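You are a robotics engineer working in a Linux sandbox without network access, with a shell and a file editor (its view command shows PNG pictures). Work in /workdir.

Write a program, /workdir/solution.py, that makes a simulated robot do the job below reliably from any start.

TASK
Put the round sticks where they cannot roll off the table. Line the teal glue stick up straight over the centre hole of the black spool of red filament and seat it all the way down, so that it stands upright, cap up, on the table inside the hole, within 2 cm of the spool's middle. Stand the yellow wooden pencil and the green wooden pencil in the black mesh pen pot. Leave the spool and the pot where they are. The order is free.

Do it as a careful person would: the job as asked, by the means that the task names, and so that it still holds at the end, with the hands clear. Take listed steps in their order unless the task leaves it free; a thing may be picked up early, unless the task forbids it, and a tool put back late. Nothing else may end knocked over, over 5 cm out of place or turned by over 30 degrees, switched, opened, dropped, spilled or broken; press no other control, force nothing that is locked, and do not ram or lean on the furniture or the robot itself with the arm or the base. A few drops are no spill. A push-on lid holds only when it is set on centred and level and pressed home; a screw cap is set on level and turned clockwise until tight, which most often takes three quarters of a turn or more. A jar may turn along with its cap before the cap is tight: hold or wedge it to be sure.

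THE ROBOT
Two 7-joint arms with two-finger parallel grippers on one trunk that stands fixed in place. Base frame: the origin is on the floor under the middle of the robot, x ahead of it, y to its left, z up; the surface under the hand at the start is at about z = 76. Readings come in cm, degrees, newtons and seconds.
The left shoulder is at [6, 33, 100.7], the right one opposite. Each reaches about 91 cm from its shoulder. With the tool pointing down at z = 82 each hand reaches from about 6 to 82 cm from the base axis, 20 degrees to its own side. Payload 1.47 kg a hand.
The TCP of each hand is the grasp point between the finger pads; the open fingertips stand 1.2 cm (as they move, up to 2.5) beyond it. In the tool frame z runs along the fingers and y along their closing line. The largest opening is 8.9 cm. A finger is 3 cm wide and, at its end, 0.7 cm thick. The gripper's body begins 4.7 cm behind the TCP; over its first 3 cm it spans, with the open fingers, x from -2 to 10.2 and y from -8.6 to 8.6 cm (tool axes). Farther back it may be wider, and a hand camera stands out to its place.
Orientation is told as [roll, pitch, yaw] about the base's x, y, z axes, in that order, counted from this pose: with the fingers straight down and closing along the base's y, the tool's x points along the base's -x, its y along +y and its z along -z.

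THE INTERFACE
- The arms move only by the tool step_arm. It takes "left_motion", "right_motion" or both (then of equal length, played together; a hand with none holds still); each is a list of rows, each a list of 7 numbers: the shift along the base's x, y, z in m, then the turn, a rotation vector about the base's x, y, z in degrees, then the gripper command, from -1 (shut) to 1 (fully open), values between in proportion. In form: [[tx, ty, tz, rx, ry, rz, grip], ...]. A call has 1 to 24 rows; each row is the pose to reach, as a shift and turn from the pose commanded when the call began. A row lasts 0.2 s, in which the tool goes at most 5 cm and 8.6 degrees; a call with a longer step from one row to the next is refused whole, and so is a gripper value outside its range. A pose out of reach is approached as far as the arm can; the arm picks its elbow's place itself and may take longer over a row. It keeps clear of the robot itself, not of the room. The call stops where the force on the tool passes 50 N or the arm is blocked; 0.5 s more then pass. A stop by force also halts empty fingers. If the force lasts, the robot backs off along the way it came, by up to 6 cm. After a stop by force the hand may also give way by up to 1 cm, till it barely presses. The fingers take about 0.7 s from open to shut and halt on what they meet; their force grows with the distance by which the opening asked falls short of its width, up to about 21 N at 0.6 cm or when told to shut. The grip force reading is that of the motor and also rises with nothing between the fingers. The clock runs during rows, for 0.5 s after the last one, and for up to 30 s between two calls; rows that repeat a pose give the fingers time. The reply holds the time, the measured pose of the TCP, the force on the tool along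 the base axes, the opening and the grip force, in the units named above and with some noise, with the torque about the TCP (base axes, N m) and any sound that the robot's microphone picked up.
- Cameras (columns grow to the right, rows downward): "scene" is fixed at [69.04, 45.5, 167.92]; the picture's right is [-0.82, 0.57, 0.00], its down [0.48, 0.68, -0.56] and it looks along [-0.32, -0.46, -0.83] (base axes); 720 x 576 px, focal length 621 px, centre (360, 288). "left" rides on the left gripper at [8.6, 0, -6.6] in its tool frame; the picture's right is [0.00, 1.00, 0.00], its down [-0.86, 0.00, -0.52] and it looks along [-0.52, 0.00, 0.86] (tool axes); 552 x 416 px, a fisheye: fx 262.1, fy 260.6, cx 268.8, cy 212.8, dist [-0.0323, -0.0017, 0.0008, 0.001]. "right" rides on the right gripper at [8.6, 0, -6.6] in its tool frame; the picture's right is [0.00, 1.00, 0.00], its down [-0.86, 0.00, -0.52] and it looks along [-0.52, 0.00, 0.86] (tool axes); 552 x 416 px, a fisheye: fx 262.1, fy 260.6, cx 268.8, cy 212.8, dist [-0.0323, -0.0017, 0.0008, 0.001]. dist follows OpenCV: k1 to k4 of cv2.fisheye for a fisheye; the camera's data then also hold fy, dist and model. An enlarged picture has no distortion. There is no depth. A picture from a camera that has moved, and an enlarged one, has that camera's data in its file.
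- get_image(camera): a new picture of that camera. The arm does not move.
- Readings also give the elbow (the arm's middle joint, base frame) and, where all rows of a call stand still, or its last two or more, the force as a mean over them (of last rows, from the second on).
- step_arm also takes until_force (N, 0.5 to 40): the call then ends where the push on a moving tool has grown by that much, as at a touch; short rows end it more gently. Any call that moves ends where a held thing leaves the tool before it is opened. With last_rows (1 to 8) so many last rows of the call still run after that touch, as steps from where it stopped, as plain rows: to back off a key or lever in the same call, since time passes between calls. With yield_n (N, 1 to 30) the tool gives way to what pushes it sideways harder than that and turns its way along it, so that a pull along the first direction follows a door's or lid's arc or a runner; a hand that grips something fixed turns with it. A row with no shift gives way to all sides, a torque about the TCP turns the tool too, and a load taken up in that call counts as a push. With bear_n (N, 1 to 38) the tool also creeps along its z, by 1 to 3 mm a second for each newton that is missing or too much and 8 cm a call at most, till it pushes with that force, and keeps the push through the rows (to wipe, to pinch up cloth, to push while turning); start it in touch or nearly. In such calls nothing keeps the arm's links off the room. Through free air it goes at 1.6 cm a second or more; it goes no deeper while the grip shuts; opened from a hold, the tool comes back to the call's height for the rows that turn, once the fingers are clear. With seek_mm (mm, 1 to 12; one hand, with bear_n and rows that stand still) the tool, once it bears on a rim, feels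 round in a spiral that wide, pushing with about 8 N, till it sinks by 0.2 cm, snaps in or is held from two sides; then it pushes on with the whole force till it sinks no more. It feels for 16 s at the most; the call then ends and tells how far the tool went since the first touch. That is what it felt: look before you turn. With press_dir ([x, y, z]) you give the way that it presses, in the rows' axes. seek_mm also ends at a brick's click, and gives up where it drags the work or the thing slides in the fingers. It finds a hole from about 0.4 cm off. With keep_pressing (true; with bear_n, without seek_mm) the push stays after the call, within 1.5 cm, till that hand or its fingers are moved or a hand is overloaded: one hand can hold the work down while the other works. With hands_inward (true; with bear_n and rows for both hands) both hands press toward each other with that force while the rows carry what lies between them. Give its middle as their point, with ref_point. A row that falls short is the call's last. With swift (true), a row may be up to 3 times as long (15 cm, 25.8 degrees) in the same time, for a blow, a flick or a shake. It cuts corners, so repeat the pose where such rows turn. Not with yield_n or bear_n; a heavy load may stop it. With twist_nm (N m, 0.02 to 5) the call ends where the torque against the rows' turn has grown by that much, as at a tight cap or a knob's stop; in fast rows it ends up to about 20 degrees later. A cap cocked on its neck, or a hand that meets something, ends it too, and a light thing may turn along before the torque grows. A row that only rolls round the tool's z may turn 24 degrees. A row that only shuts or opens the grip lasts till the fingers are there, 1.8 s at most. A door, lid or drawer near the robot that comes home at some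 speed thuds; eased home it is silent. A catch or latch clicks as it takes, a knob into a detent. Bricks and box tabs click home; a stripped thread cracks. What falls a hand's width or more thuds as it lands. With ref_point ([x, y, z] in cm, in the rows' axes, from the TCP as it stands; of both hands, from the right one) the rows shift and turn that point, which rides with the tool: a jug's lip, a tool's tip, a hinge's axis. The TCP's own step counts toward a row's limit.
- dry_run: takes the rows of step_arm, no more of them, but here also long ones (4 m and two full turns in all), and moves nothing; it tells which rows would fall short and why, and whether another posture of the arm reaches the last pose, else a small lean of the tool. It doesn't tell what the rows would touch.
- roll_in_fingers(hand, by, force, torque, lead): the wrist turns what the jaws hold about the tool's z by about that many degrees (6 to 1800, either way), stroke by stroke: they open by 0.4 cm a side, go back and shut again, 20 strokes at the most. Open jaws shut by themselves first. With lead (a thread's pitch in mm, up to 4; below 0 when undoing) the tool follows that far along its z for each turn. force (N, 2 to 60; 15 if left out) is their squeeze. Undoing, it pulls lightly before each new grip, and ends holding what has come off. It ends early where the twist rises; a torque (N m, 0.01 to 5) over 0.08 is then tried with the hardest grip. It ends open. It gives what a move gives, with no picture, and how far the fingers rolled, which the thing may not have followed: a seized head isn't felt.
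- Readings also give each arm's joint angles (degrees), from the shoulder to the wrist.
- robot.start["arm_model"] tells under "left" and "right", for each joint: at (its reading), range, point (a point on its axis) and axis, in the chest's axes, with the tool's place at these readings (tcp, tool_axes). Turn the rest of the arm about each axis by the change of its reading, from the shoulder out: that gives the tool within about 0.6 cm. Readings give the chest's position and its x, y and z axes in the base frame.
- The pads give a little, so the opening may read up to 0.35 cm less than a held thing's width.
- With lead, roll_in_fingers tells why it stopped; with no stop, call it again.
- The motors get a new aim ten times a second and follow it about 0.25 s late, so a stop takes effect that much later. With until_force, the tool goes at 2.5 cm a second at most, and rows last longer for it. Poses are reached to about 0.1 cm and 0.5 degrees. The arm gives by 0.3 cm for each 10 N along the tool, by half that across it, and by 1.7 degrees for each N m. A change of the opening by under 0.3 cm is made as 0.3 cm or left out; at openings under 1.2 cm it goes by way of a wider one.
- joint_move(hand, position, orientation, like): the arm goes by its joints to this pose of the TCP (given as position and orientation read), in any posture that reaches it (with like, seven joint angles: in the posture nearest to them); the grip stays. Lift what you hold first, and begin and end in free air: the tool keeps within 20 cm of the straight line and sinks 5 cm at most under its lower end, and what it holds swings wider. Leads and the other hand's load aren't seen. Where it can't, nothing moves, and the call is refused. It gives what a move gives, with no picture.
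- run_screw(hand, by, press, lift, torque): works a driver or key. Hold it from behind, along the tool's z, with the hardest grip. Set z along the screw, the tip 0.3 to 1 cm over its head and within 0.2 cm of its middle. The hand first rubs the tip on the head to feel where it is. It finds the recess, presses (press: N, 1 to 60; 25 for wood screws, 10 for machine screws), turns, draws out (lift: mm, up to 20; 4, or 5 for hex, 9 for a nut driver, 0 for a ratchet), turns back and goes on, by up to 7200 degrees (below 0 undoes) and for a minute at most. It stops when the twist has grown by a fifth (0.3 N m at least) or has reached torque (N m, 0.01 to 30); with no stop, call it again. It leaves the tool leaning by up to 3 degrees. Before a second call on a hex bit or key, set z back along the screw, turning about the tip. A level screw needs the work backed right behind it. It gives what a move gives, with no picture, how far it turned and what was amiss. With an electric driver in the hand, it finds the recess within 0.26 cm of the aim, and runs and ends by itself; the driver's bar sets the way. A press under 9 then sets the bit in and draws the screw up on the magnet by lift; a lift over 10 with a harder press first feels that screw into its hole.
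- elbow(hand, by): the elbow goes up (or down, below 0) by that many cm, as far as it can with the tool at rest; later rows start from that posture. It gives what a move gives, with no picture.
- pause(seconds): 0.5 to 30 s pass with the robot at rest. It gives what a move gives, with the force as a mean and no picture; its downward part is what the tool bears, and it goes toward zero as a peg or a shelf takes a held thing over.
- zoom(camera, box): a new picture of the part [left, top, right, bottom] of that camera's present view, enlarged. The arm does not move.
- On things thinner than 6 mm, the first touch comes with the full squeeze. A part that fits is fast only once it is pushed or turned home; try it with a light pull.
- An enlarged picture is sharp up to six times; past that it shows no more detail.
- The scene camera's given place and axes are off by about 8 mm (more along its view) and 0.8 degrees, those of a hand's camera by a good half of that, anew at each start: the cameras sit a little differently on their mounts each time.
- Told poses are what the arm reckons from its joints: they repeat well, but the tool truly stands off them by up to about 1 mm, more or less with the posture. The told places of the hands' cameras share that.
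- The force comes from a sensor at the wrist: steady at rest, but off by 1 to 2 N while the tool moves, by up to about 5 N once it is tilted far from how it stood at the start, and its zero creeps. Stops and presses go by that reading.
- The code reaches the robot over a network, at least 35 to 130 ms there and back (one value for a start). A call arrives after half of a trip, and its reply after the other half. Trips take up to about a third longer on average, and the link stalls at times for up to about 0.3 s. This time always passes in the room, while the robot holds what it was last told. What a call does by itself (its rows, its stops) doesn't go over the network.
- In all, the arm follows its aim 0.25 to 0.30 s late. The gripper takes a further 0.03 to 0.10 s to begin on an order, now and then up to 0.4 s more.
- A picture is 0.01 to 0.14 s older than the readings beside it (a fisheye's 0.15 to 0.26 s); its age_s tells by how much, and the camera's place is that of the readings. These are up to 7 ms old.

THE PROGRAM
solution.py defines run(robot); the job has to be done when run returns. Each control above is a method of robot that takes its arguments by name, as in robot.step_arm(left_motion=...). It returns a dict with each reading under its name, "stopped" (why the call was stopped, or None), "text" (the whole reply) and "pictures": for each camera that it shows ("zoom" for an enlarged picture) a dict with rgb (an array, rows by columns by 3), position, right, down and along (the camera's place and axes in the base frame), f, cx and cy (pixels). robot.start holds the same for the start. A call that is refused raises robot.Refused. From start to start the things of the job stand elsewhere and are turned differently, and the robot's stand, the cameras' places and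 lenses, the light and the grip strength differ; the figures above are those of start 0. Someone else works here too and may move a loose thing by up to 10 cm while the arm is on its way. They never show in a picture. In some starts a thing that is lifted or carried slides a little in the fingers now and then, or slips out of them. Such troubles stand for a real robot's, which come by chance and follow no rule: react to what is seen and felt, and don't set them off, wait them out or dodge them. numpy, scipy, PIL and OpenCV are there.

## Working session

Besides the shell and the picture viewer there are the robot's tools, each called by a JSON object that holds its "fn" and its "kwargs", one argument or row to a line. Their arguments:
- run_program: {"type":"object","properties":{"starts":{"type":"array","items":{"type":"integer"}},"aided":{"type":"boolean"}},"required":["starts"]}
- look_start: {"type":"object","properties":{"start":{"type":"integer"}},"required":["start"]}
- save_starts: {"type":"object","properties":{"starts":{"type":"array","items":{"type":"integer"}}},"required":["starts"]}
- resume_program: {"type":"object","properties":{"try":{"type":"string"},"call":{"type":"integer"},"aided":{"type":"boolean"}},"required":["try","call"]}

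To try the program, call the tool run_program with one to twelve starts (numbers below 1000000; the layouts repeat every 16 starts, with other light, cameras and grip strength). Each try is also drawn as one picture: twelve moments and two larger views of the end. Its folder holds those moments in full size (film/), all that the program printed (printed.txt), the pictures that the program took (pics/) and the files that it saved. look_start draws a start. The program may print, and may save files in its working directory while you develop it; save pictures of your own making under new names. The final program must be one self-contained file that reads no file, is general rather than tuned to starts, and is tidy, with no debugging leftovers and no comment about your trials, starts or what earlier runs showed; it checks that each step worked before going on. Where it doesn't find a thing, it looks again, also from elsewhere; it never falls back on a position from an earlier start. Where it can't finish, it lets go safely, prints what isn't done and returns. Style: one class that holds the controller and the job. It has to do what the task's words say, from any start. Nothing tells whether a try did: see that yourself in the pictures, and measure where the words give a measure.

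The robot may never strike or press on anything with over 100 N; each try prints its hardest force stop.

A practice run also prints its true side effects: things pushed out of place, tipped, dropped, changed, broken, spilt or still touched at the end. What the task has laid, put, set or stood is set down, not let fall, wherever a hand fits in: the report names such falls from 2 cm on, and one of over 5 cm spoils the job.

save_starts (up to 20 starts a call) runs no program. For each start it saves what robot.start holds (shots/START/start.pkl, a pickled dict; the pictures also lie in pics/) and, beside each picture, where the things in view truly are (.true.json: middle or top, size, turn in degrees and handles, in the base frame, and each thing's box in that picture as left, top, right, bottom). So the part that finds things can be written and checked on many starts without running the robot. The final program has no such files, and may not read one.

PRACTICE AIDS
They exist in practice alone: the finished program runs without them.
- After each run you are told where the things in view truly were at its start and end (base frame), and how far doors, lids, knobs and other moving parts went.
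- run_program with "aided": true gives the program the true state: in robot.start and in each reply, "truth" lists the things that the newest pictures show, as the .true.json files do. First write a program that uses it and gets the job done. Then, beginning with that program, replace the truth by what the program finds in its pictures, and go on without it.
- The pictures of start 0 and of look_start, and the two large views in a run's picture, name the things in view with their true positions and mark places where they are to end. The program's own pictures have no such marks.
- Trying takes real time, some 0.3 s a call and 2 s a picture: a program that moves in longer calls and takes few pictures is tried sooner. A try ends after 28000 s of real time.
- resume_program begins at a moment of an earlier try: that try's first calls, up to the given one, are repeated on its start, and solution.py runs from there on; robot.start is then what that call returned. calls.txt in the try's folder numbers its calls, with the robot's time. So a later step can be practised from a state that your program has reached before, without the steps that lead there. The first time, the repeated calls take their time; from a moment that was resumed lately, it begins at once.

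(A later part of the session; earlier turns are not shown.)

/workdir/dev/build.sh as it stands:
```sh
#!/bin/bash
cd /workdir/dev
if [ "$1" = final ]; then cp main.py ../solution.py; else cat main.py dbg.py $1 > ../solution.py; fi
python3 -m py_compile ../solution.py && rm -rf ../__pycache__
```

```bash
cd /workdir/dev; sed -n 760,1120p main.py
```

```text
    @staticmethod
    def between(ways, step, turn, eased=False):
        """Poses through the way points, at most step (cm) and turn (degrees) apart."""
        poses = []
        for start, end in zip(ways, ways[1:]):
            span = max(np.linalg.norm((end - start)[:3]) / step, np.linalg.norm((end - start)[3:]) / turn)
            shares = np.linspace(0, 1, int(span * (1.5 if eased else 1)) + 2)[1:, None]
            poses.append(start + (end - start) * (shares ** 2 * (3 - 2 * shares) if eased else shares))
        return np.concatenate(poses)

    def motion(self, hand, poses):
        """These poses as the rows of a call."""
        start = self.pose(hand)
        turns = Rotation.from_matrix(self.tool_axes(poses) @ self.tool_axes(start).T).as_rotvec(degrees=True)
        for index in range(1, len(turns)):
            options = turns[index] + np.outer([-360, 0, 360], self.unit(turns[index]))
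            turns[index] = options[np.argmin(np.linalg.norm(options - turns[index - 1], axis=1))]
        rows = np.c_[(poses - start)[:, :3] / 100, turns, np.full(len(poses), self.grip[hand])]
        return {f"{hand}_motion": rows.tolist()}

    def play(self, hand, poses, **guard):
        """Runs a hand through poses. Returns whether its guard ended that early; raises for other stops."""
        for first in range(0, len(poses), 20):
            part = poses[first:first + 20]
            self.command(self.robot.step_arm, **self.motion(hand, part), **guard)
            self.yaw[hand] = part[:, 5].mean()
            stopped, now = self.state["stopped"], self.pose(hand)
            if stopped and guard and "changed by as much" in stopped:
                return True
            if stopped:
                raise RuntimeError(stopped)
            if (np.linalg.norm((now - part[-1])[:3]) > 1.0
                    or np.abs(self.tool_axes(now) - self.tool_axes(part[-1])).max() > 0.08):
                self.failed_poses.append(poses[-1])
                raise RuntimeError(f"the {hand} arm fell short of its aim")
        return False

    def move(self, hand, *ways):
        self.play(hand, self.between([self.pose(hand), *ways], 4.3, 7.0, eased=True))

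    def travel(self, hand, goal):
        self.move(hand, *self.route(self.pose(hand), goal, self.gap(hand)))

    def carry(self, hand, goal):
        """Takes the held stick to a pose, at a slow and even pace."""
        ways = self.route(self.pose(hand), goal, self.gap(hand), self.load)
        self.play(hand, self.between([self.pose(hand), *ways], 2.5, 6.5))

    def feel(self, hand, goal, step=0.5):
        """Moves slowly toward a pose; returns whether the hand touched something on the way."""
        return self.play(hand, self.between([self.pose(hand), goal], step, 2.0), until_force=TOUCH)

    def set_gap(self, hand, gap):
        self.grip[hand] = min(2 * gap / WIDE_OPEN - 1, 1.0)
        self.command(self.robot.step_arm, **self.motion(hand, self.pose(hand)[None]))

    def rise(self, hand, height):
        """Goes straight up to a height, or as far toward it as the arm can."""
        if self.pose(hand)[2] < height:
            with contextlib.suppress(RuntimeError):
                self.move(hand, self.above(self.pose(hand), height - self.pose(hand)[2]))

    def swing(self, hand, goal, joints):
        """Goes by the joints to a pose high over the table, into the posture nearest to these angles."""
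        self.command(self.robot.joint_move, hand=hand, position=goal[:3].tolist(),
                     orientation=goal[3:].tolist(), like=joints)
        self.yaw[hand] = goal[5]

    def park(self, hand):
        """Brings an empty hand to its rest pose, open and in its usual posture."""
        self.rise(hand, TABLE + 24)
        self.set_gap(hand, WIDE_OPEN)
        with contextlib.suppress(RuntimeError):
            self.travel(hand, REST[hand])
        if np.abs(np.subtract(self.joints(hand), REST_JOINTS)).max() > 45:
            self.rise(hand, TABLE + 32)
            with contextlib.suppress(RuntimeError):
                self.swing(hand, REST[hand], REST_JOINTS)

    def make_way(self, hand, places):
        """Puts a hand at rest, and the other one where it can watch these places from aside."""
        other = OTHER[hand]
        aside = REST[other].copy()
        aside[1] = SIDE[other] * max(abs(aside[1]), *(SIDE[other] * place[1] + 30 for place in places))
        for who, goal in ((other, aside), (hand, REST[hand])):
            if np.abs(self.pose(who) - goal).max() > 2:
                with contextlib.suppress(RuntimeError):
                    self.travel(who, goal)

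    # ------------------------------------------------------------------ the job

    def calibrate(self, hand):
        """Turns a hand about its camera, takes a picture each time and fits the camera's mounting to them."""
        rest, side, pictures = REST[hand], SIDE[hand], []
        camera = rest[:3] + self.tool_axes(rest) @ CAMERA_ON_TOOL
        for turn in ([10 * side, 10, 0], [-10 * side, 0, 60 * side], rest[3:]):
            pose = np.r_[0, 0, 0, turn]
            with contextlib.suppress(RuntimeError):
                self.move(hand, np.r_[camera - self.tool_axes(pose) @ CAMERA_ON_TOOL, turn])
            self.command(self.robot.pause, seconds=0.5)
            pictures.append(self.picture(hand))
        self.mount_error[hand] = self.fit_mount(hand, pictures, self.pose(hand))

    def look_closely(self, point):
        """Looks at a point on the table from near by, with the hand on its side."""
        hand = "left" if point[1] > 0 else "right"
        self.make_way(hand, [point])
        yaw = self.yaw_at(hand, point, 40)
        reach = (point - 9 * self.heading(yaw) - SHOULDER[hand])[:2]
        spot = SHOULDER[hand][:2] + self.unit(reach) * np.clip(np.linalg.norm(reach), 30, 56)
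        self.travel(hand, np.r_[spot, TABLE + 25, 0, 0, yaw])
        return self.observe()

    def survey(self, names):
        """Looks over the table, and again from other places for any of these things that isn't seen
        or is seen at its holder without standing in it. What stays unseen is forgotten."""
        for hand in SIDE:
            if np.abs(self.pose(hand) - REST[hand]).max() > 2:
                self.park(hand)
        views = self.look()
        seen = self.observe(views=views)
        self.clutter = self.find_clutter(views)
        for name in names:
            home = self.places.get(STICKS[name]["holder"]) if name in STICKS else None
            doubtful = (name in seen and home is not None and not self.in_place(name)
                        and np.linalg.norm((self.places[name][:3] - home)[:2]) < 7)
            if name in seen and not doubtful:
                continue
            for point in [place[:3] for place in (self.places.get(name), home) if place is not None] + LOOKOUTS:
                try:
                    seen |= self.look_closely(point)
                except RuntimeError as trouble:
                    print(f"Looking for the {name}: {trouble}")
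                if name in seen:
                    break
            else:
                self.places.pop(name, None)

    def peek(self, hand, name):
        """Shifts and turns the watching hand until it sees a thing that was hidden from it."""
        start = self.pose(hand)
        for change in ([12, 0, 0, 0, 0, 25 * SIDE[hand]], [-3, 0, 8, 0, 0, -20 * SIDE[hand]]):
            with contextlib.suppress(RuntimeError):
                self.move(hand, start + change)
            if name in self.observe([name]):
                break

    def holding(self, hand, name):
        return self.grip[hand] == -1 and abs(self.gap(hand) / (2 * STICKS[name]["radius"]) - 0.97) < 0.35

    def pick_up(self, hand, name, grip):
        """Comes down on a stick in stages, aiming anew at each, and shuts the fingers on it."""
        pose, ends = grip["pose"], [1, 1, 1] + [grip["end"]] * 3
        self.travel(hand, self.above(pose, STAGES[0]))
        self.set_gap(hand, grip["gap"])
        for rise in STAGES:
            if rise < STAGES[0] and self.feel(hand, self.above(pose, rise)):
                self.failed_poses.append(pose)
                raise RuntimeError("the hand met something on its way down")
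            for _ in range(5):
                if name not in self.observe(THINGS if rise == STAGES[0] else [name]):
                    raise RuntimeError("it is no longer in sight")
                if self.in_place(name):
                    return
                aimed = pose
                pose = self.grip_pose(name, self.places[name] * ends, grip["hold"], grip["gap"], *pose[4:])
                change = (pose - aimed)[:3] @ self.tool_axes(pose)
                if np.linalg.norm(change) > 2.5 or abs(pose[5] - aimed[5]) > 15:
                    raise RuntimeError("it has moved")
                if abs(change[1]) < 0.25 and abs(change[0]) < 0.5:
                    break
                self.feel(hand, self.above(pose, rise))
        self.feel(hand, self.above(pose, -0.6 if self.tip_height(pose, grip["gap"]) < 0.3 else 0), 0.3)
        self.set_gap(hand, 0)
        if not self.holding(hand, name):
            self.failed_poses.append(pose)
            self.set_gap(hand, grip["gap"])
            raise RuntimeError("the fingers did not close on it")
        self.load = {"name": name, "held": self.held_at(self.pose(hand), self.places[name] * ends),
                     "from": self.pose(hand), "joints": self.joints(hand)}

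    def measure_load(self, view, pose):
        """How the held stick sits in the fingers, from where its colour begins and ends in the hand's own
        view. It can only slide along itself and turn about the closing line; shadow counts neither way."""
        spec, held = STICKS[self.load["name"]], self.load["held"]
        colour, start, end = spec["paint"]
        axes = self.tool_axes(pose)
        camera = (view["origin"] - pose[:3]) @ axes * [1, 0, 1]
        step, angles = 0.25, np.arange(0, 78, 0.25)
        rays = np.c_[-np.sin(np.radians(angles)), 0 * angles, np.cos(np.radians(angles))]
        points = pose[:3] + (camera + np.multiply.outer([9, 13, 22], rays)) @ axes.T
        painted, dark = (self.sample(view, layer, points).max(0) for layer in (colour, "dark"))
        evidence = step * np.cumsum(2 * painted - 1 + dark * (1 - painted))

        slide, turn = (part.reshape(-1, 1) for part in np.meshgrid(np.arange(-3, 3.01, 0.1), np.arange(-70, 70.1, 1)))
        pivot = held[:3] + held[3:] * ((1.6 * UP - held[:3]) @ held[3:])
        turns = Rotation.from_euler("y", turn, degrees=True)
        middle, axis = pivot + turns.apply(held[:3] - pivot + slide * held[3:]), turns.apply(held[3:])
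        corners = np.array([middle + along * axis + np.cross(axis, [0, side * spec["radius"], 0]) - camera
                            for along in (start, end) for side in (-1, 1)])
        seen_at = np.degrees(np.arctan2(-corners[..., 0], corners[..., 2]))
        scores = np.interp(seen_at.max(0), angles, evidence) - np.interp(seen_at.min(0), angles, evidence)
        best = np.argmax(scores - (1.5 * np.abs(slide) + 0.25 * np.abs(turn))[:, 0])
        return np.r_[middle[best], axis[best]]

    def check_load(self, hand):
        """Makes sure of the held stick, and sees where the other things are now."""
        name, views = self.load["name"], self.look()
        if not self.holding(hand, name):
            raise RuntimeError("it slipped out of the fingers")
        self.load["held"] = self.measure_load(views[list(SIDE).index(hand)], self.pose(hand))
        return self.observe([other for other in THINGS if other != name], views)

    def put_in(self, hand, name):
        """Carries the held stick over its holder, lowers it until its foot touches the floor and lets go."""
        holder = STICKS[name]["holder"]
        self.move(hand, self.above(self.pose(hand), 2))
        self.check_load(hand)
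        for turn in range(7):
            seat = self.reachable_seat(hand, self.load)
            if seat is None:
                self.failed_poses.append(self.load["from"])
                raise RuntimeError(f"the hand has no room or reach at the {holder}")
            aimed, centre = self.carried(seat["pose"][None], self.load["held"])[0], self.places[holder]
            self.carry(hand, seat["over"])
            if holder not in self.check_load(hand) and turn == 0:
                self.peek(OTHER[hand], holder)
            stick = self.carried(seat["pose"][None], self.load["held"])[0]
            if self.shift(name, aimed, stick) + self.shift(holder, centre, self.places[holder]) > 0.5 + 0.2 * turn:
                continue
            down = np.r_[stick[3:], 0, 0, 0]
            touched = self.feel(hand, seat["pose"] - 1.5 * down) or self.feel(hand, seat["pose"] + 1.8 * down, 0.3)
            self.observe([holder])
            if (touched and self.pose(hand)[2] < seat["pose"][2] + 1.8 and self.holding(hand, name)
                    and self.shift(holder, centre, self.places[holder]) < 2):
                return self.let_go(hand)
            self.failed_poses.append(seat["pose"])
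            self.move(hand, seat["over"])
            self.check_load(hand)
        raise RuntimeError(f"it would not go into the {holder}")

    def open_fingers(self, hand):
        """Frees the held stick, and notes where it left the hand."""
        name, held = self.load["name"], self.load["held"]
        self.places[name], self.ranges[name] = self.carried(self.pose(hand)[None], held)[0], np.inf
        self.load = None
        self.set_gap(hand, STICKS[name]["gaps"][0])

    def let_go(self, hand):
        """Opens the fingers and draws them back along themselves."""
        self.open_fingers(hand)
        pose = self.pose(hand)
        self.move(hand, pose - np.r_[6 * self.tool_axes(pose)[:, 2], 0, 0, 0])

    def put_back(self, hand):
        """Sets the held stick down where it was taken, or else straight below."""
        over = self.above(self.load["from"], 4)
        try:
            if not self.reachable(hand, self.route(self.pose(hand), over, self.gap(hand), self.load)):
                self.rise(hand, TABLE + 34)
                self.swing(hand, np.r_[over[:2], TABLE + 26, over[3:]], self.load["joints"])
            self.carry(hand, over)
        except RuntimeError as trouble:
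            print(f"Putting the {self.load['name']} back: {trouble}")
        if self.holding(hand, self.load["name"]):
            self.feel(hand, self.above(self.pose(hand), TABLE - self.pose(hand)[2]), 0.4)
            self.let_go(hand)

    def put_away(self, name):
        """One attempt at a stick; it ends with a close look at the result and an empty hand."""
        hand, grip = self.choose_grip(name)
        try:
            self.pick_up(hand, name, grip)
            if self.load:
                self.put_in(hand, name)
                pose = self.pose(hand)
                with contextlib.suppress(RuntimeError):
                    self.travel(hand, np.r_[pose[:2], TABLE + 26, 0, 0.4 * pose[4], pose[5]])
                self.set_gap(hand, WIDE_OPEN)
                self.observe()
        finally:
            if self.load and self.holding(hand, name):
                with contextlib.suppress(RuntimeError):
                    self.put_back(hand)
            if self.load:
                self.open_fingers(hand)
            self.park(hand)

    def next_stick(self, attempts):
        """The glue stick first, then the pencil that is nearer to the pot; failed ones wait their turn."""
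        def order(name):
            way = np.linalg.norm(self.places[name][:3] - self.places[STICKS[name]["holder"]])
            return attempts[name] // 3, "pencil" in name, way

        return min((name for name in STICKS if attempts[name] < ATTEMPTS and not self.in_place(name)
                    and name in self.places and STICKS[name]["holder"] in self.places), key=order, default=None)

    def do_job(self):
        for hand in SIDE:
            self.park(hand)
        for hand in SIDE:
            self.calibrate(hand)
        attempts = dict.fromkeys(STICKS, 0)
        self.survey(THINGS)
        while name := self.next_stick(attempts):
            attempts[name] += 1
            try:
                self.put_away(name)
            except RuntimeError as trouble:
                print(f"The {name}: {trouble}")
            self.survey([STICKS[name]["holder"], name])
        for hand in SIDE:
            self.park(hand)
        for name, spec in STICKS.items():
            if not self.in_place(name):
                print(f"Not done: the {name} does not stand in the {spec['holder']}.")


def run(robot):
    StickTidier(robot).do_job()
```

```bash
cd /workdir/dev; ./build.sh final; cmp main.py ../solution.py && echo same; awk 'length>120' ../solution.py | wc -l; python3 -m pyflakes ../solution.py 2>&1 | head; cat dbg.py | head -80
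```

```text
same
0
python3.13: No module named pyflakes


# ---------------- development wrapper
import traceback, time, pickle
np.set_printoptions(precision=2, suppress=True, linewidth=220)
class Spy:
    def __init__(s, robot):
        s._r = robot; s.start = robot.start; s.Refused = robot.Refused; s.n = 0; s.truth = []; s.f = open('log.txt', 'w'); s.t = 0; s.shots = []; s.last = []
    def log(s, *a):
        print(f'[{len(s.shots)} {s.t:.0f}]', *a, file=s.f, flush=True)
    def __getattr__(s, k):
        def call(**kw):
            s.n += k != "dry_run"
            try: r = getattr(s._r, k)(**kw)
            except s.Refused as e:
                s.log('REFUSED', k, str(e)[:200]); raise
            s.t = r.get('time_s', s.t)
            if k == 'get_image' and r.get('truth') is not None:
                s.truth = (s.truth if kw['camera'] == 'right' else []) + r['truth']; s.last = r['truth']
            if k == 'dry_run' and 'short' in r['text']: s.log('  dry', r['text'][:170])
            if r.get('stopped') and 'changed by as much' not in r['stopped']: s.log('STOP', r['stopped'][:150])
            if 'out of reach' in r.get('text', '') and k == 'step_arm': s.log('SHORT', [l for l in r['text'].split('\n') if 'out of reach' in l][0][:200])
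            snd = [l for l in r.get('text', '').split('\n') if 'sound' in l or 'heard' in l]
            if snd: s.log('SOUND', snd)
            if k == 'joint_move': s.log('joint_move', r[kw['hand'] + '_joint angles'])
            return r
        return call
TN = {'spool': 'filament spool', 'pot': 'pen pot', 'glue stick': 'glue stick', 'yellow pencil': 'pencil', 'green pencil': 'pencil'}
class Dbg(StickTidier):
    def log(s, *a): s.robot.log(*a)
    def err(s, n, p):
        ts = [t for t in s.robot.truth if t['name'] == TN[n] and 'centre' in t]
        if not ts: return ''
        t = min(ts, key=lambda t: np.linalg.norm(np.array(t['centre']) - p[:3])); d = p[:3] - t['centre']
        if n in HOLDERS: return f'e{d[:2]}'
        dz = t['foot_top_z'][1] - t['foot_top_z'][0]
        if 'pencil' in n and abs(p[5]) < .3:
            u = s.unit(p[3:] * [1, 1, 0]); return f"e[a{d@u:.2f} l{d@np.cross(UP,u):.2f} z{d[2]:.2f} y{(s.bearing(u)-t['yaw']+90)%180-90:.1f}]"
        return f"e{d} dz{abs(p[5])*STICKS[n]['length']+np.sqrt(1-min(1,p[5]**2))*2*STICKS[n]['radius']:.1f}/{dz:.1f}"
    def observe(s, names=THINGS, views=None):
        views = views or s.look(); old = dict(s.places)
        seen = super().observe(names, views); out = []
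        for n in names:
            if n not in seen: out.append(f'{n[:3]} UNSEEN'); continue
            p = s.places[n]; mt = s.holder_match if n in HOLDERS else s.stick_match
            m = '/'.join(f'{mt(v, n, p[None])[0]:.2f}'[1:] for v in views)
            if p is old.get(n): out.append(f'{n[:3]}= {m}'); continue
            mv = f' MOVED{s.shift(n, old[n], p):.1f}' if n in old and s.shift(n, old[n], p) > 1.5 else ''
            out.append(f"{n[:3]}{np.round(p[:2] if n in HOLDERS else p[[0,1,2,5]],1)} r{s.ranges[n]:.0f} {m} {s.err(n, p)}{mv}{' IN' if n in STICKS and s.in_place(n) else ''}")
        s.log('  obs', ' | '.join(out).replace('  ', ' ').replace('  ', ' ').replace('[ ', '['))
        return seen
    def choose_grip(s, name):
        h, g = super().choose_grip(name); s.log('GRIP', name, h, np.round(g['pose'], 1), 'hold', g['hold'], 'gap', g['gap'], 'cost', round(g['cost'], 1)); return h, g
    def reachable_seat(s, hand, load, before=(), margin=0):
        r = super().reachable_seat(hand, load, before, margin)
        if not len(before): s.log(' seat', r and (np.round(r['pose'], 1), round(float(r['cost']), 1)))
        return r
    def check_load(s, hand):
        old = s.load['held']; r = super().check_load(hand); n = s.load['name']; h = s.load['held']; p = s.carried(s.pose(hand)[None], h)[0]
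        s.log(f" held {h[[0,2]]} slant {s.slant(h):.1f} was {old[[0,2]]} {s.slant(old):.1f} z{s.pose(hand)[2]:.0f}", s.err(n, p), 'SLID' if s.shift(n, old, h) > 1 else ''); return r
    def feel(s, hand, goal, step=0.5):
        r = super().feel(hand, goal, step)
        if r: s.log(f" touch z{s.pose(hand)[2]:.2f} goal {goal[2]:.2f} F", s.state[hand + '_force'], 'J', [round(j) for j in s.state[hand + '_joint angles']])
        return r
    def set_gap(s, hand, gap):
        super().set_gap(hand, gap)
        if gap == 0: s.log(' shut', s.gap(hand))
    def look_closely(s, point):
        s.log('LOOK', point); return super().look_closely(point)
    def put_back(s, hand):
        s.log('PUTBACK'); super().put_back(hand)
    def put_away(s, name):
        try: super().put_away(name)
        except Exception as e:
            s.log('TROUBLE', name, e); raise
    def calibrate(s, hand):
        super().calibrate(hand); s.log('cal', hand, s.mount_error[hand])
    def picture(s, hand):
        p = super().picture(hand)
        s.robot.shots.append(dict(hand=hand, t=s.robot.t, truth=s.robot.last, pose=s.pose(hand), gap=s.gap(hand), load=s.load and dict(s.load), places=dict(s.places), ranges=dict(s.ranges), mount=s.mount_error[hand]))
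```

{"fn": "run_program", "kwargs": {
  "starts": [100,101,102,103,104,105,106,107,108,109,110,111]
}}

```text
start 100: the program ran to its end; ended at 227 s after 147 calls; force stops 0; side effects: none; picture: runs/025_start100/film.png
truly, at the start (base frame, cm): glue stick middle [55.5, 36.6, 80.8], turned -62.0 degrees; table near end top [60.0, -2.0, 76.0], turned -90.0 degrees; pencil middle [49.8, -2.5, 76.4], turned 97.0 degrees; pen pot middle [61.3, 9.1, 80.9], turned -111.0 degrees; pencil middle [61.0, -47.4, 76.4], turned 28.0 degrees; filament spool middle [57.0, 25.4, 78.2], turned -90.0 degrees
truly, at the end (base frame, cm): glue stick middle [56.8, 25.4, 80.8], turned -65.0 degrees; table near end top [60.0, -2.0, 76.0], turned -90.0 degrees; pencil middle [62.4, 10.2, 83.6], turned 41.0 degrees; pen pot middle [61.3, 9.1, 80.9], turned -111.0 degrees; pencil middle [62.9, 9.7, 83.6], turned 42.0 degrees; filament spool middle [57.0, 25.4, 78.2], turned -90.0 degrees
truly, parts that move: parts scale tare button slides from 0 (shut) to 2 (open) mm: -0 at the start, -0 to -0 on the way, -0 at the end; front left charger contact slides from 0 (shut) to 3 (open) mm: -0 at the start, -0 to -0 on the way, -0 at the end; servo tester switch turns from -12 (shut) to 12 (open) degrees: -12 at the start, -12 to -12 on the way, -12 at the end; front right charger contact slides from 0 (shut) to 3 (open) mm: -0 at the start, -0 to -0 on the way, -0 at the end; printer switch turns from -12 (shut) to 12 (open) degrees: -12 at the start, -12 to -12 on the way, -12 at the end; print key slides from 0 (shut) to 2 (open) mm: -0 at the start, -0 to -0 on the way, -0 at the end; printer stop key slides from 0 (shut) to 2 (open) mm: -0 at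 the start, -0 to -0 on the way, -0 at the end; bed carriage slides from 0 (shut) to 130 (open) mm: 0 at the start, 0 to 0 on the way, 0 at the end

start 101: the program ran to its end; ended at 240 s after 146 calls; force stops 0; side effects: none; picture: runs/025_start101/film.png
truly, at the start (base frame, cm): glue stick middle [44.7, 2.2, 80.8], turned -171.0 degrees; table near end top [50.0, -2.0, 76.0], turned -90.0 degrees; pencil middle [36.8, 7.7, 76.4], turned -93.0 degrees; pen pot middle [52.0, -27.9, 80.9], turned 101.0 degrees; pencil middle [41.4, -35.3, 76.4], turned 60.0 degrees; sanding block middle [64.0, -27.0, 77.5], turned -90.0 degrees; filament spool middle [54.4, 5.3, 78.2], turned -90.0 degrees; printed bearing block middle [65.0, -11.0, 77.1], turned -90.0 degrees; filament dryer switch middle [70.2, -38.0, 78.5], turned to -12.0 degrees (shut -12.0, open 12.0)
truly, at the end (base frame, cm): glue stick middle [54.2, 5.2, 80.8], turned -153.0 degrees; table near end top [50.0, -2.0, 76.0], turned -90.0 degrees; pencil middle [53.2, -28.6, 83.9], turned -65.0 degrees; pen pot middle [52.0, -27.9, 80.9], turned 101.0 degrees; pencil middle [52.9, -29.1, 83.4], turned 130.0 degrees; parts scale tare button middle [59.4, 28.5, 77.9], slid to -0.0 (shut 0.0, open 0.2)
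truly, parts that move: filament dryer switch turns from -12 (shut) to 12 (open) degrees: -12 at the start, -12 to -12 on the way, -12 at the end; parts scale tare button slides from 0 (shut) to 2 (open) mm: -0 at the start, -0 to -0 on the way, -0 at the end; print key slides from 0 (shut) to 2 (open) mm: -0 at the start, -0 to -0 on the way, -0 at the end; printer stop key slides from 0 (shut) to 2 (open) mm: -0 at the start, -0 to -0 on the way, -0 at the end; bed carriage slides from 0 (shut) to 130 (open) mm: 0 at the start, 0 to 0 on the way, 0 at the end; printer switch turns from -12 (shut) to 12 (open) degrees: -12 at the start, -12 to -12 on the way, -12 at the end; print head slides from -60 (shut) to 60 (open) mm: 0 at the start, 0 to 0 on the way, 0 at the end; turntable switch turns from -12 (shut) to 12 (open) degrees: -12 at the start, -12 to -12 on the way, -12 at the end

start 102: the program ran to its end; ended at 222 s after 139 calls; force stops 0; side effects: none; picture: runs/025_start102/film.png
truly, at the start (base frame, cm): glue stick middle [46.4, 20.3, 80.8], turned -149.0 degrees; table near end top [60.0, -2.0, 76.0], turned -90.0 degrees; pencil middle [46.7, -7.4, 76.4], turned -76.0 degrees; pen pot middle [60.9, -20.4, 80.9], turned -46.0 degrees; pencil middle [70.1, -39.9, 76.4], turned 143.0 degrees; filament spool middle [64.6, 8.6, 78.2], turned -90.0 degrees
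truly, at the end (base frame, cm): glue stick middle [64.5, 8.7, 80.8], turned -148.0 degrees; table near end top [60.0, -2.0, 76.0], turned -90.0 degrees; pencil middle [61.9, -19.1, 83.5], turned -142.0 degrees; pen pot middle [60.9, -20.4, 80.9], turned -46.0 degrees; pencil middle [62.6, -19.9, 83.7], turned 41.0 degrees
truly, parts that move: printer switch turns from -12 (shut) to 12 (open) degrees: -12 at the start, -12 to -12 on the way, -12 at the end; bed carriage slides from 0 (shut) to 130 (open) mm: 0 at the start, 0 to 0 on the way, 0 at the end; print key slides from 0 (shut) to 2 (open) mm: -0 at the start, -0 to -0 on the way, -0 at the end; printer stop key slides from 0 (shut) to 2 (open) mm: -0 at the start, -0 to -0 on the way, -0 at the end; print head slides from -60 (shut) to 60 (open) mm: 0 at the start, 0 to 0 on the way, 0 at the end; parts scale tare button slides from 0 (shut) to 2 (open) mm: -0 at the start, -0 to -0 on the way, -0 at the end; filament dryer switch turns from -12 (shut) to 12 (open) degrees: -12 at the start, -12 to -12 on the way, -12 at the end; filament dryer lid turns from 0 (shut) to 105 (open) degrees: -0 at the start, -0 to -0 on the way, -0 at the end

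start 103: the program ran to its end; ended at 233 s after 148 calls; force stops 0; side effects: none; picture: runs/025_start103/film.png
truly, at the start (base frame, cm): glue stick middle [52.7, 36.1, 80.8], turned 100.0 degrees; table near end top [55.0, 8.0, 76.0], turned -90.0 degrees; pencil middle [60.7, 29.2, 76.4], turned 9.0 degrees; pen pot middle [44.6, 0.2, 80.9], turned 131.0 degrees; pencil middle [55.6, -35.6, 76.4], turned -156.0 degrees; filament spool middle [64.1, 18.9, 78.2], turned -90.0 degrees; parts scale tare button middle [64.4, 38.5, 77.9], slid to -0.0 (shut 0.0, open 0.2)
truly, at the end (base frame, cm): glue stick middle [64.1, 19.0, 80.8], turned 103.0 degrees; table near end top [55.0, 8.0, 76.0], turned -90.0 degrees; pencil middle [45.2, -1.2, 83.5], turned 102.0 degrees; pen pot middle [44.6, 0.2, 80.9], turned 131.0 degrees; pencil middle [46.1, 1.2, 83.6], turned 179.0 degrees
truly, parts that move: parts scale tare button slides from 0 (shut) to 2 (open) mm: -0 at the start, -0 to -0 on the way, -0 at the end; front left charger contact slides from 0 (shut) to 3 (open) mm: -0 at the start, -0 to -0 on the way, -0 at the end; printer switch turns from -12 (shut) to 12 (open) degrees: -12 at the start, -12 to -12 on the way, -12 at the end; rear left charger contact slides from 0 (shut) to 3 (open) mm: -0 at the start, -0 to -0 on the way, -0 at the end; front right charger contact slides from 0 (shut) to 3 (open) mm: -0 at the start, -0 to -0 on the way, -0 at the end; rear right charger contact slides from 0 (shut) to 3 (open) mm: -0 at the start, -0 to -0 on the way, -0 at the end; bed carriage slides from 0 (shut) to 130 (open) mm: 0 at the start, 0 to 0 on the way, 0 at the end; print head slides from -60 (shut) to 60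 (open) mm: 0 at the start, 0 to 0 on the way, 0 at the end

start 104: the program ran to its end; ended at 239 s after 147 calls; force stops 0; side effects: none; picture: runs/025_start104/film.png
truly, at the start (base frame, cm): glue stick middle [45.5, 34.7, 80.8], turned -138.0 degrees; table near end top [55.0, 3.0, 76.0], turned -90.0 degrees; pencil middle [45.8, 6.8, 76.4], turned -163.0 degrees; pen pot middle [52.9, -6.4, 80.9], turned 40.0 degrees; pencil middle [55.4, -18.6, 76.4], turned -151.0 degrees; filament spool middle [61.5, 21.5, 78.2], turned -90.0 degrees; parts scale tare button middle [64.4, 33.5, 77.9], slid to -0.0 (shut 0.0, open 0.2)
truly, at the end (base frame, cm): glue stick middle [61.6, 21.3, 80.8], turned -137.0 degrees; table near end top [55.0, 3.0, 76.0], turned -90.0 degrees; pencil middle [54.5, -6.7, 83.5], turned -169.0 degrees; pen pot middle [52.8, -6.4, 80.9], turned 40.0 degrees; pencil middle [54.3, -6.0, 83.5], turned -169.0 degrees; filament spool middle [61.5, 21.5, 78.2], turned -90.0 degrees
truly, parts that move: parts scale tare button slides from 0 (shut) to 2 (open) mm: -0 at the start, -0 to -0 on the way, -0 at the end; front left charger contact slides from 0 (shut) to 3 (open) mm: -0 at the start, -0 to -0 on the way, -0 at the end; front right charger contact slides from 0 (shut) to 3 (open) mm: -0 at the start, -0 to -0 on the way, -0 at the end; rear right charger contact slides from 0 (shut) to 3 (open) mm: -0 at the start, -0 to -0 on the way, -0 at the end; rear left charger contact slides from 0 (shut) to 3 (open) mm: -0 at the start, -0 to -0 on the way, -0 at the end; bed carriage slides from 0 (shut) to 130 (open) mm: 0 at the start, 0 to 0 on the way, 0 at the end; printer switch turns from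 -12 (shut) to 12 (open) degrees: -12 at the start, -12 to -12 on the way, -12 at the end; print key slides from 0 (shut) to 2 (open) mm: -0 at the start, -0 to -0 on the way, -0 at the end

start 105: the program ran to its end; ended at 257 s after 157 calls; force stops 0; side effects: none; picture: runs/025_start105/film.png
truly, at the start (base frame, cm): glue stick middle [39.6, 35.4, 80.8], turned -14.0 degrees; table near end top [50.0, -2.0, 76.0], turned -90.0 degrees; pencil middle [41.1, 22.3, 76.4], turned 50.0 degrees; pen pot middle [49.7, -9.0, 80.9], turned 151.0 degrees; pencil middle [45.8, -45.2, 76.4], turned 75.0 degrees; parts scale tare button middle [59.4, 28.5, 77.9], slid to -0.0 (shut 0.0, open 0.2)
truly, at the end (base frame, cm): glue stick middle [59.7, 5.2, 80.8], turned -6.0 degrees; table near end top [50.0, -2.0, 76.0], turned -90.0 degrees; pencil middle [50.4, -10.5, 83.5], turned 131.0 degrees; pen pot middle [49.7, -9.0, 80.9], turned 151.0 degrees; pencil middle [51.4, -9.7, 83.7], turned -52.0 degrees; parts scale tare button middle [59.4, 28.5, 77.9], slid to -0.0 (shut 0.0, open 0.2)
truly, parts that move: parts scale tare button slides from 0 (shut) to 2 (open) mm: -0 at the start, -0 to -0 on the way, -0 at the end; printer switch turns from -12 (shut) to 12 (open) degrees: -12 at the start, -12 to -12 on the way, -12 at the end; bed carriage slides from 0 (shut) to 130 (open) mm: 0 at the start, 0 to 0 on the way, 0 at the end; print key slides from 0 (shut) to 2 (open) mm: -0 at the start, -0 to -0 on the way, -0 at the end; printer stop key slides from 0 (shut) to 2 (open) mm: -0 at the start, -0 to -0 on the way, -0 at the end; front right charger contact slides from 0 (shut) to 3 (open) mm: -0 at the start, -0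 to -0 on the way, -0 at the end; print head slides from -60 (shut) to 60 (open) mm: 0 at the start, 0 to 0 on the way, 0 at the end; printer gantry slides from 0 (shut) to 135 (open) mm: 0 at the start, 0 to 0 on the way, 0 at the end

start 106: the program ran to its end; ended at 660 s after 380 calls; force stops 0; side effects: glue stick tipped; glue stick was dropped, not set down; picture: runs/025_start106/film.png
truly, at the start (base frame, cm): glue stick middle [49.1, 35.4, 80.8], turned -48.0 degrees; table near end top [55.0, -2.0, 76.0], turned -90.0 degrees; pencil middle [42.3, 8.3, 76.4], turned 71.0 degrees; pen pot middle [68.3, 1.8, 80.9], turned 43.0 degrees; pencil middle [55.0, -36.9, 76.4], turned -132.0 degrees; filament spool middle [54.2, 12.5, 78.2], turned -90.0 degrees
truly, at the end (base frame, cm): glue stick middle [79.9, 20.2, 77.3], turned 18.0 degrees; table near end top [55.0, -2.0, 76.0], turned -90.0 degrees; pencil middle [69.5, 0.9, 83.5], turned 159.0 degrees; pen pot middle [68.3, 1.8, 80.9], turned 43.0 degrees; pencil middle [70.4, 2.2, 83.9], turned 6.0 degrees; filament spool middle [54.2, 12.4, 78.2], turned -90.0 degrees; parts scale tare button middle [64.4, 28.5, 77.9], slid to -0.0 (shut 0.0, open 0.2)
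truly, parts that move: parts scale tare button slides from 0 (shut) to 2 (open) mm: -0 at the start, -0 to -0 on the way, -0 at the end; front left charger contact slides from 0 (shut) to 3 (open) mm: -0 at the start, -0 to -0 on the way, -0 at the end; front right charger contact slides from 0 (shut) to 3 (open) mm: -0 at the start, -0 to -0 on the way, -0 at the end; rear right charger contact slides from 0 (shut) to 3 (open) mm: -0 at the start, -0 to -0 on the way, -0 at the end; rear left charger contact slides from 0 (shut) to 3 (open) mm: -0 at the start, -0 to -0 on the way, -0 at the end; servo tester knob turns from -80 (shut) to 80 (open) degrees: -0 at the start, -0 to -0 on the way, -0 at the end; servo tester switch turns from -12 (shut) to 12 (open) degrees: -12 at the start, -12 to -12 on the way, -12 at the end; print key slides from 0 (shut) to 2 (open) mm: -0 at the start, -0 to -0 on the way, -0 at the end
The glue stick: stopped in row 10 (left hand): the held thing left the tool; the commanded pose is now the measured one
The glue stick: it would not go into the spool
The glue stick: stopped in row 19 (left hand): the held thing left the tool; the commanded pose is now the measured one
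The green pencil: stopped in row 6 (right hand): the held thing left the tool; the commanded pose is now the measured one
The glue stick: it is no longer in sight
Not done: the glue stick does not stand in the spool.

start 107: the program ran to its end; ended at 264 s after 165 calls; force stops 0; side effects: none; picture: runs/025_start107/film.png
truly, at the start (base frame, cm): glue stick middle [58.1, 28.5, 80.8], turned 149.0 degrees; table near end top [55.0, 3.0, 76.0], turned -90.0 degrees; pencil middle [49.9, 4.2, 76.4], turned 163.0 degrees; pen pot middle [58.3, -20.5, 80.9], turned -157.0 degrees; pencil middle [41.8, -33.4, 76.4], turned 99.0 degrees; filament spool middle [60.3, 16.9, 78.2], turned -90.0 degrees; sanding block middle [69.0, -22.0, 77.5], turned -90.0 degrees; printed bearing block middle [70.0, -6.0, 77.1], turned -90.0 degrees
truly, at the end (base frame, cm): glue stick middle [60.0, 16.7, 80.8], turned 158.0 degrees; table near end top [55.0, 3.0, 76.0], turned -90.0 degrees; pencil middle [59.3, -22.0, 83.5], turned 156.0 degrees; pen pot middle [58.3, -20.5, 80.9], turned -157.0 degrees; pencil middle [59.4, -19.3, 83.6], turned 55.0 degrees; filament spool middle [60.3, 16.9, 78.2], turned -90.0 degrees
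truly, parts that move: parts scale tare button slides from 0 (shut) to 2 (open) mm: -0 at the start, -0 to -0 on the way, -0 at the end; printer switch turns from -12 (shut) to 12 (open) degrees: -12 at the start, -12 to -12 on the way, -12 at the end; front left charger contact slides from 0 (shut) to 3 (open) mm: -0 at the start, -0 to -0 on the way, -0 at the end; rear left charger contact slides from 0 (shut) to 3 (open) mm: -0 at the start, -0 to -0 on the way, -0 at the end; servo horn turns from -88 (shut) to 88 (open) degrees: -0 at the start, -0 to -0 on the way, -0 at the end; bed carriage slides from 0 (shut) to 130 (open) mm: 0 at the start, 0 to 0 on the way, 0 at the end; print key slides from 0 (shut) to 2 (open) mm: -0 at the start, -0 to -0 on the way, -0 at the end; print head slides from -60 (shut) to 60 (open) mm: 0 at the start, 0 to 0 on the way, 0 at the end
The green pencil: it has moved

start 108: the program ran to its end; ended at 292 s after 179 calls; force stops 0; side effects: none; picture: runs/025_start108/film.png
truly, at the start (base frame, cm): glue stick middle [48.5, 48.1, 80.8], turned -127.0 degrees; table near end top [50.0, 3.0, 76.0], turned -90.0 degrees; pencil middle [34.8, 11.8, 76.4], turned -79.0 degrees; pen pot middle [48.6, -29.0, 80.9], turned 94.0 degrees; pencil middle [48.1, -42.4, 76.4], turned -175.0 degrees; filament spool middle [46.2, 10.8, 78.2], turned -90.0 degrees; parts scale tare button middle [59.4, 33.5, 77.9], slid to -0.0 (shut 0.0, open 0.2)
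truly, at the end (base frame, cm): glue stick middle [46.3, 10.8, 80.8], turned -132.0 degrees; table near end top [50.0, 3.0, 76.0], turned -90.0 degrees; pencil middle [50.2, -29.8, 83.6], turned 120.0 degrees; pen pot middle [48.6, -29.0, 80.9], turned 94.0 degrees; pencil middle [49.4, -30.3, 83.5], turned 123.0 degrees; filament spool middle [46.2, 10.8, 78.2], turned -90.0 degrees; parts scale tare button middle [59.4, 33.5, 77.9], slid to -0.0 (shut 0.0, open 0.2)
truly, parts that move: parts scale tare button slides from 0 (shut) to 2 (open) mm: -0 at the start, -0 to -0 on the way, -0 at the end; front left charger contact slides from 0 (shut) to 3 (open) mm: -0 at the start, -0 to -0 on the way, -0 at the end; servo tester knob turns from -80 (shut) to 80 (open) degrees: -0 at the start, -0 to -0 on the way, -0 at the end; servo tester switch turns from -12 (shut) to 12 (open) degrees: -12 at the start, -12 to -12 on the way, -12 at the end; servo horn turns from -88 (shut) to 88 (open) degrees: -0 at the start, -0 to -0 on the way, -0 at the end; front right charger contact slides from 0 (shut) to 3 (open) mm: -0 at the start, -0 to -0 on the way, -0 at the end; rear left charger contact slides from 0 (shut) to 3 (open) mm: -0 at the start, -0 to -0 on the way, -0 at the end; printer switch turns from -12 (shut) to 12 (open) degrees: -12 at the start, -12 to -12 on the way, -12 at the end
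The glue stick: stopped in row 14 (left hand): the held thing left the tool; the commanded pose is now the measured one

start 109: the program ran to its end; ended at 243 s after 142 calls; force stops 0; side effects: none; picture: runs/025_start109/film.png
truly, at the start (base frame, cm): glue stick middle [44.7, 42.1, 80.8], turned -133.0 degrees; table near end top [50.0, 8.0, 76.0], turned -90.0 degrees; pencil middle [45.7, 12.7, 76.4], turned 110.0 degrees; pen pot middle [35.9, -1.8, 80.9], turned -99.0 degrees; pencil middle [50.5, -26.6, 76.4], turned -50.0 degrees; sanding block middle [64.0, -17.0, 77.5], turned -90.0 degrees; printed bearing block middle [65.0, -1.0, 77.1], turned -90.0 degrees
truly, at the end (base frame, cm): glue stick middle [63.0, 17.6, 80.8], turned -141.0 degrees; table near end top [50.0, 8.0, 76.0], turned -90.0 degrees; pencil middle [35.8, -3.4, 83.5], turned 73.0 degrees; pen pot middle [35.9, -1.8, 80.9], turned -99.0 degrees; pencil middle [37.9, -1.8, 83.7], turned -34.0 degrees; parts scale tare button middle [59.4, 38.5, 77.9], slid to -0.0 (shut 0.0, open 0.2)
truly, parts that move: parts scale tare button slides from 0 (shut) to 2 (open) mm: -0 at the start, -0 to -0 on the way, -0 at the end; front left charger contact slides from 0 (shut) to 3 (open) mm: -0 at the start, -0 to -0 on the way, -0 at the end; front right charger contact slides from 0 (shut) to 3 (open) mm: -0 at the start, -0 to -0 on the way, -0 at the end; rear left charger contact slides from 0 (shut) to 3 (open) mm: -0 at the start, -0 to -0 on the way, -0 at the end; bed carriage slides from 0 (shut) to 130 (open) mm: 0 at the start, 0 to 0 on the way, 0 at the end; printer stop key slides from 0 (shut) to 2 (open) mm: -0 at the start, -0 to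 -0 on the way, -0 at the end; print head slides from -60 (shut) to 60 (open) mm: 0 at the start, 0 to 0 on the way, 0 at the end; printer switch turns from -12 (shut) to 12 (open) degrees: -12 at the start, -12 to -12 on the way, -12 at the end

start 110: the program ran to its end; ended at 237 s after 147 calls; force stops 0; side effects: none; picture: runs/025_start110/film.png
truly, at the start (base frame, cm): glue stick middle [51.8, 26.3, 80.8], turned 94.0 degrees; table near end top [60.0, 3.0, 76.0], turned -90.0 degrees; pencil middle [52.2, 5.9, 76.4], turned -133.0 degrees; pen pot middle [55.4, -8.7, 80.9], turned 71.0 degrees; pencil middle [57.0, -34.5, 76.4], turned -114.0 degrees
truly, at the end (base frame, cm): glue stick middle [73.9, 12.9, 80.8], turned 146.0 degrees; table near end top [60.0, 3.0, 76.0], turned -90.0 degrees; pencil middle [56.5, -9.9, 83.6], turned -48.0 degrees; pen pot middle [55.4, -8.7, 80.9], turned 71.0 degrees; pencil middle [55.8, -10.5, 83.6], turned 134.0 degrees
truly, parts that move: printer switch turns from -12 (shut) to 12 (open) degrees: -12 at the start, -12 to -12 on the way, -12 at the end; parts scale tare button slides from 0 (shut) to 2 (open) mm: -0 at the start, -0 to -0 on the way, -0 at the end; front right charger contact slides from 0 (shut) to 3 (open) mm: -0 at the start, -0 to -0 on the way, -0 at the end; bed carriage slides from 0 (shut) to 130 (open) mm: 0 at the start, 0 to 0 on the way, 0 at the end; print key slides from 0 (shut) to 2 (open) mm: -0 at the start, -0 to -0 on the way, -0 at the end; printer stop key slides from 0 (shut) to 2 (open) mm: -0 at the start, -0 to -0 on the way, -0 at the end; print head slides from -60 (shut) to 60 (open) mm: 0 at the start, 0 to 0 on the way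, 0 at the end; rear right charger contact slides from 0 (shut) to 3 (open) mm: -0 at the start, -0 to -0 on the way, -0 at the end

start 111: the program ran to its end; ended at 236 s after 142 calls; force stops 0; side effects: none; picture: runs/025_start111/film.png
truly, at the start (base frame, cm): glue stick middle [49.4, 26.1, 80.8], turned -31.0 degrees; table near end top [55.0, 3.0, 76.0], turned -90.0 degrees; pencil middle [43.3, 19.6, 76.4], turned 177.0 degrees; pen pot middle [42.4, -9.1, 80.9], turned -128.0 degrees; pencil middle [43.2, -31.4, 76.4], turned -56.0 degrees; filament spool middle [61.3, 8.8, 78.2], turned -90.0 degrees
truly, at the end (base frame, cm): glue stick middle [61.6, 8.7, 80.8], turned -21.0 degrees; table near end top [55.0, 3.0, 76.0], turned -90.0 degrees; pencil middle [43.9, -9.9, 83.5], turned -178.0 degrees; pen pot middle [42.4, -9.1, 80.9], turned -128.0 degrees; pencil middle [42.7, -7.6, 83.5], turned -92.0 degrees
truly, parts that move: parts scale tare button slides from 0 (shut) to 2 (open) mm: -0 at the start, -0 to -0 on the way, -0 at the end; printer switch turns from -12 (shut) to 12 (open) degrees: -12 at the start, -12 to -12 on the way, -12 at the end; bed carriage slides from 0 (shut) to 130 (open) mm: 0 at the start, 0 to 0 on the way, 0 at the end; print head slides from -60 (shut) to 60 (open) mm: 0 at the start, 0 to 0 on the way, 0 at the end; printer gantry slides from 0 (shut) to 135 (open) mm: 0 at the start, 0 to 0 on the way, 0 at the end; print key slides from 0 (shut) to 2 (open) mm: -0 at the start, -0 to -0 on the way, -0 at the end; printer stop key slides from 0 (shut) to 2 (open) mm: -0 at the start, -0 to -0 on the way, -0 at the end; turntable switch turns from -12 (shut) to 12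 (open) degrees: -12 at the start, -12 to -12 on the way, -12 at the end
```

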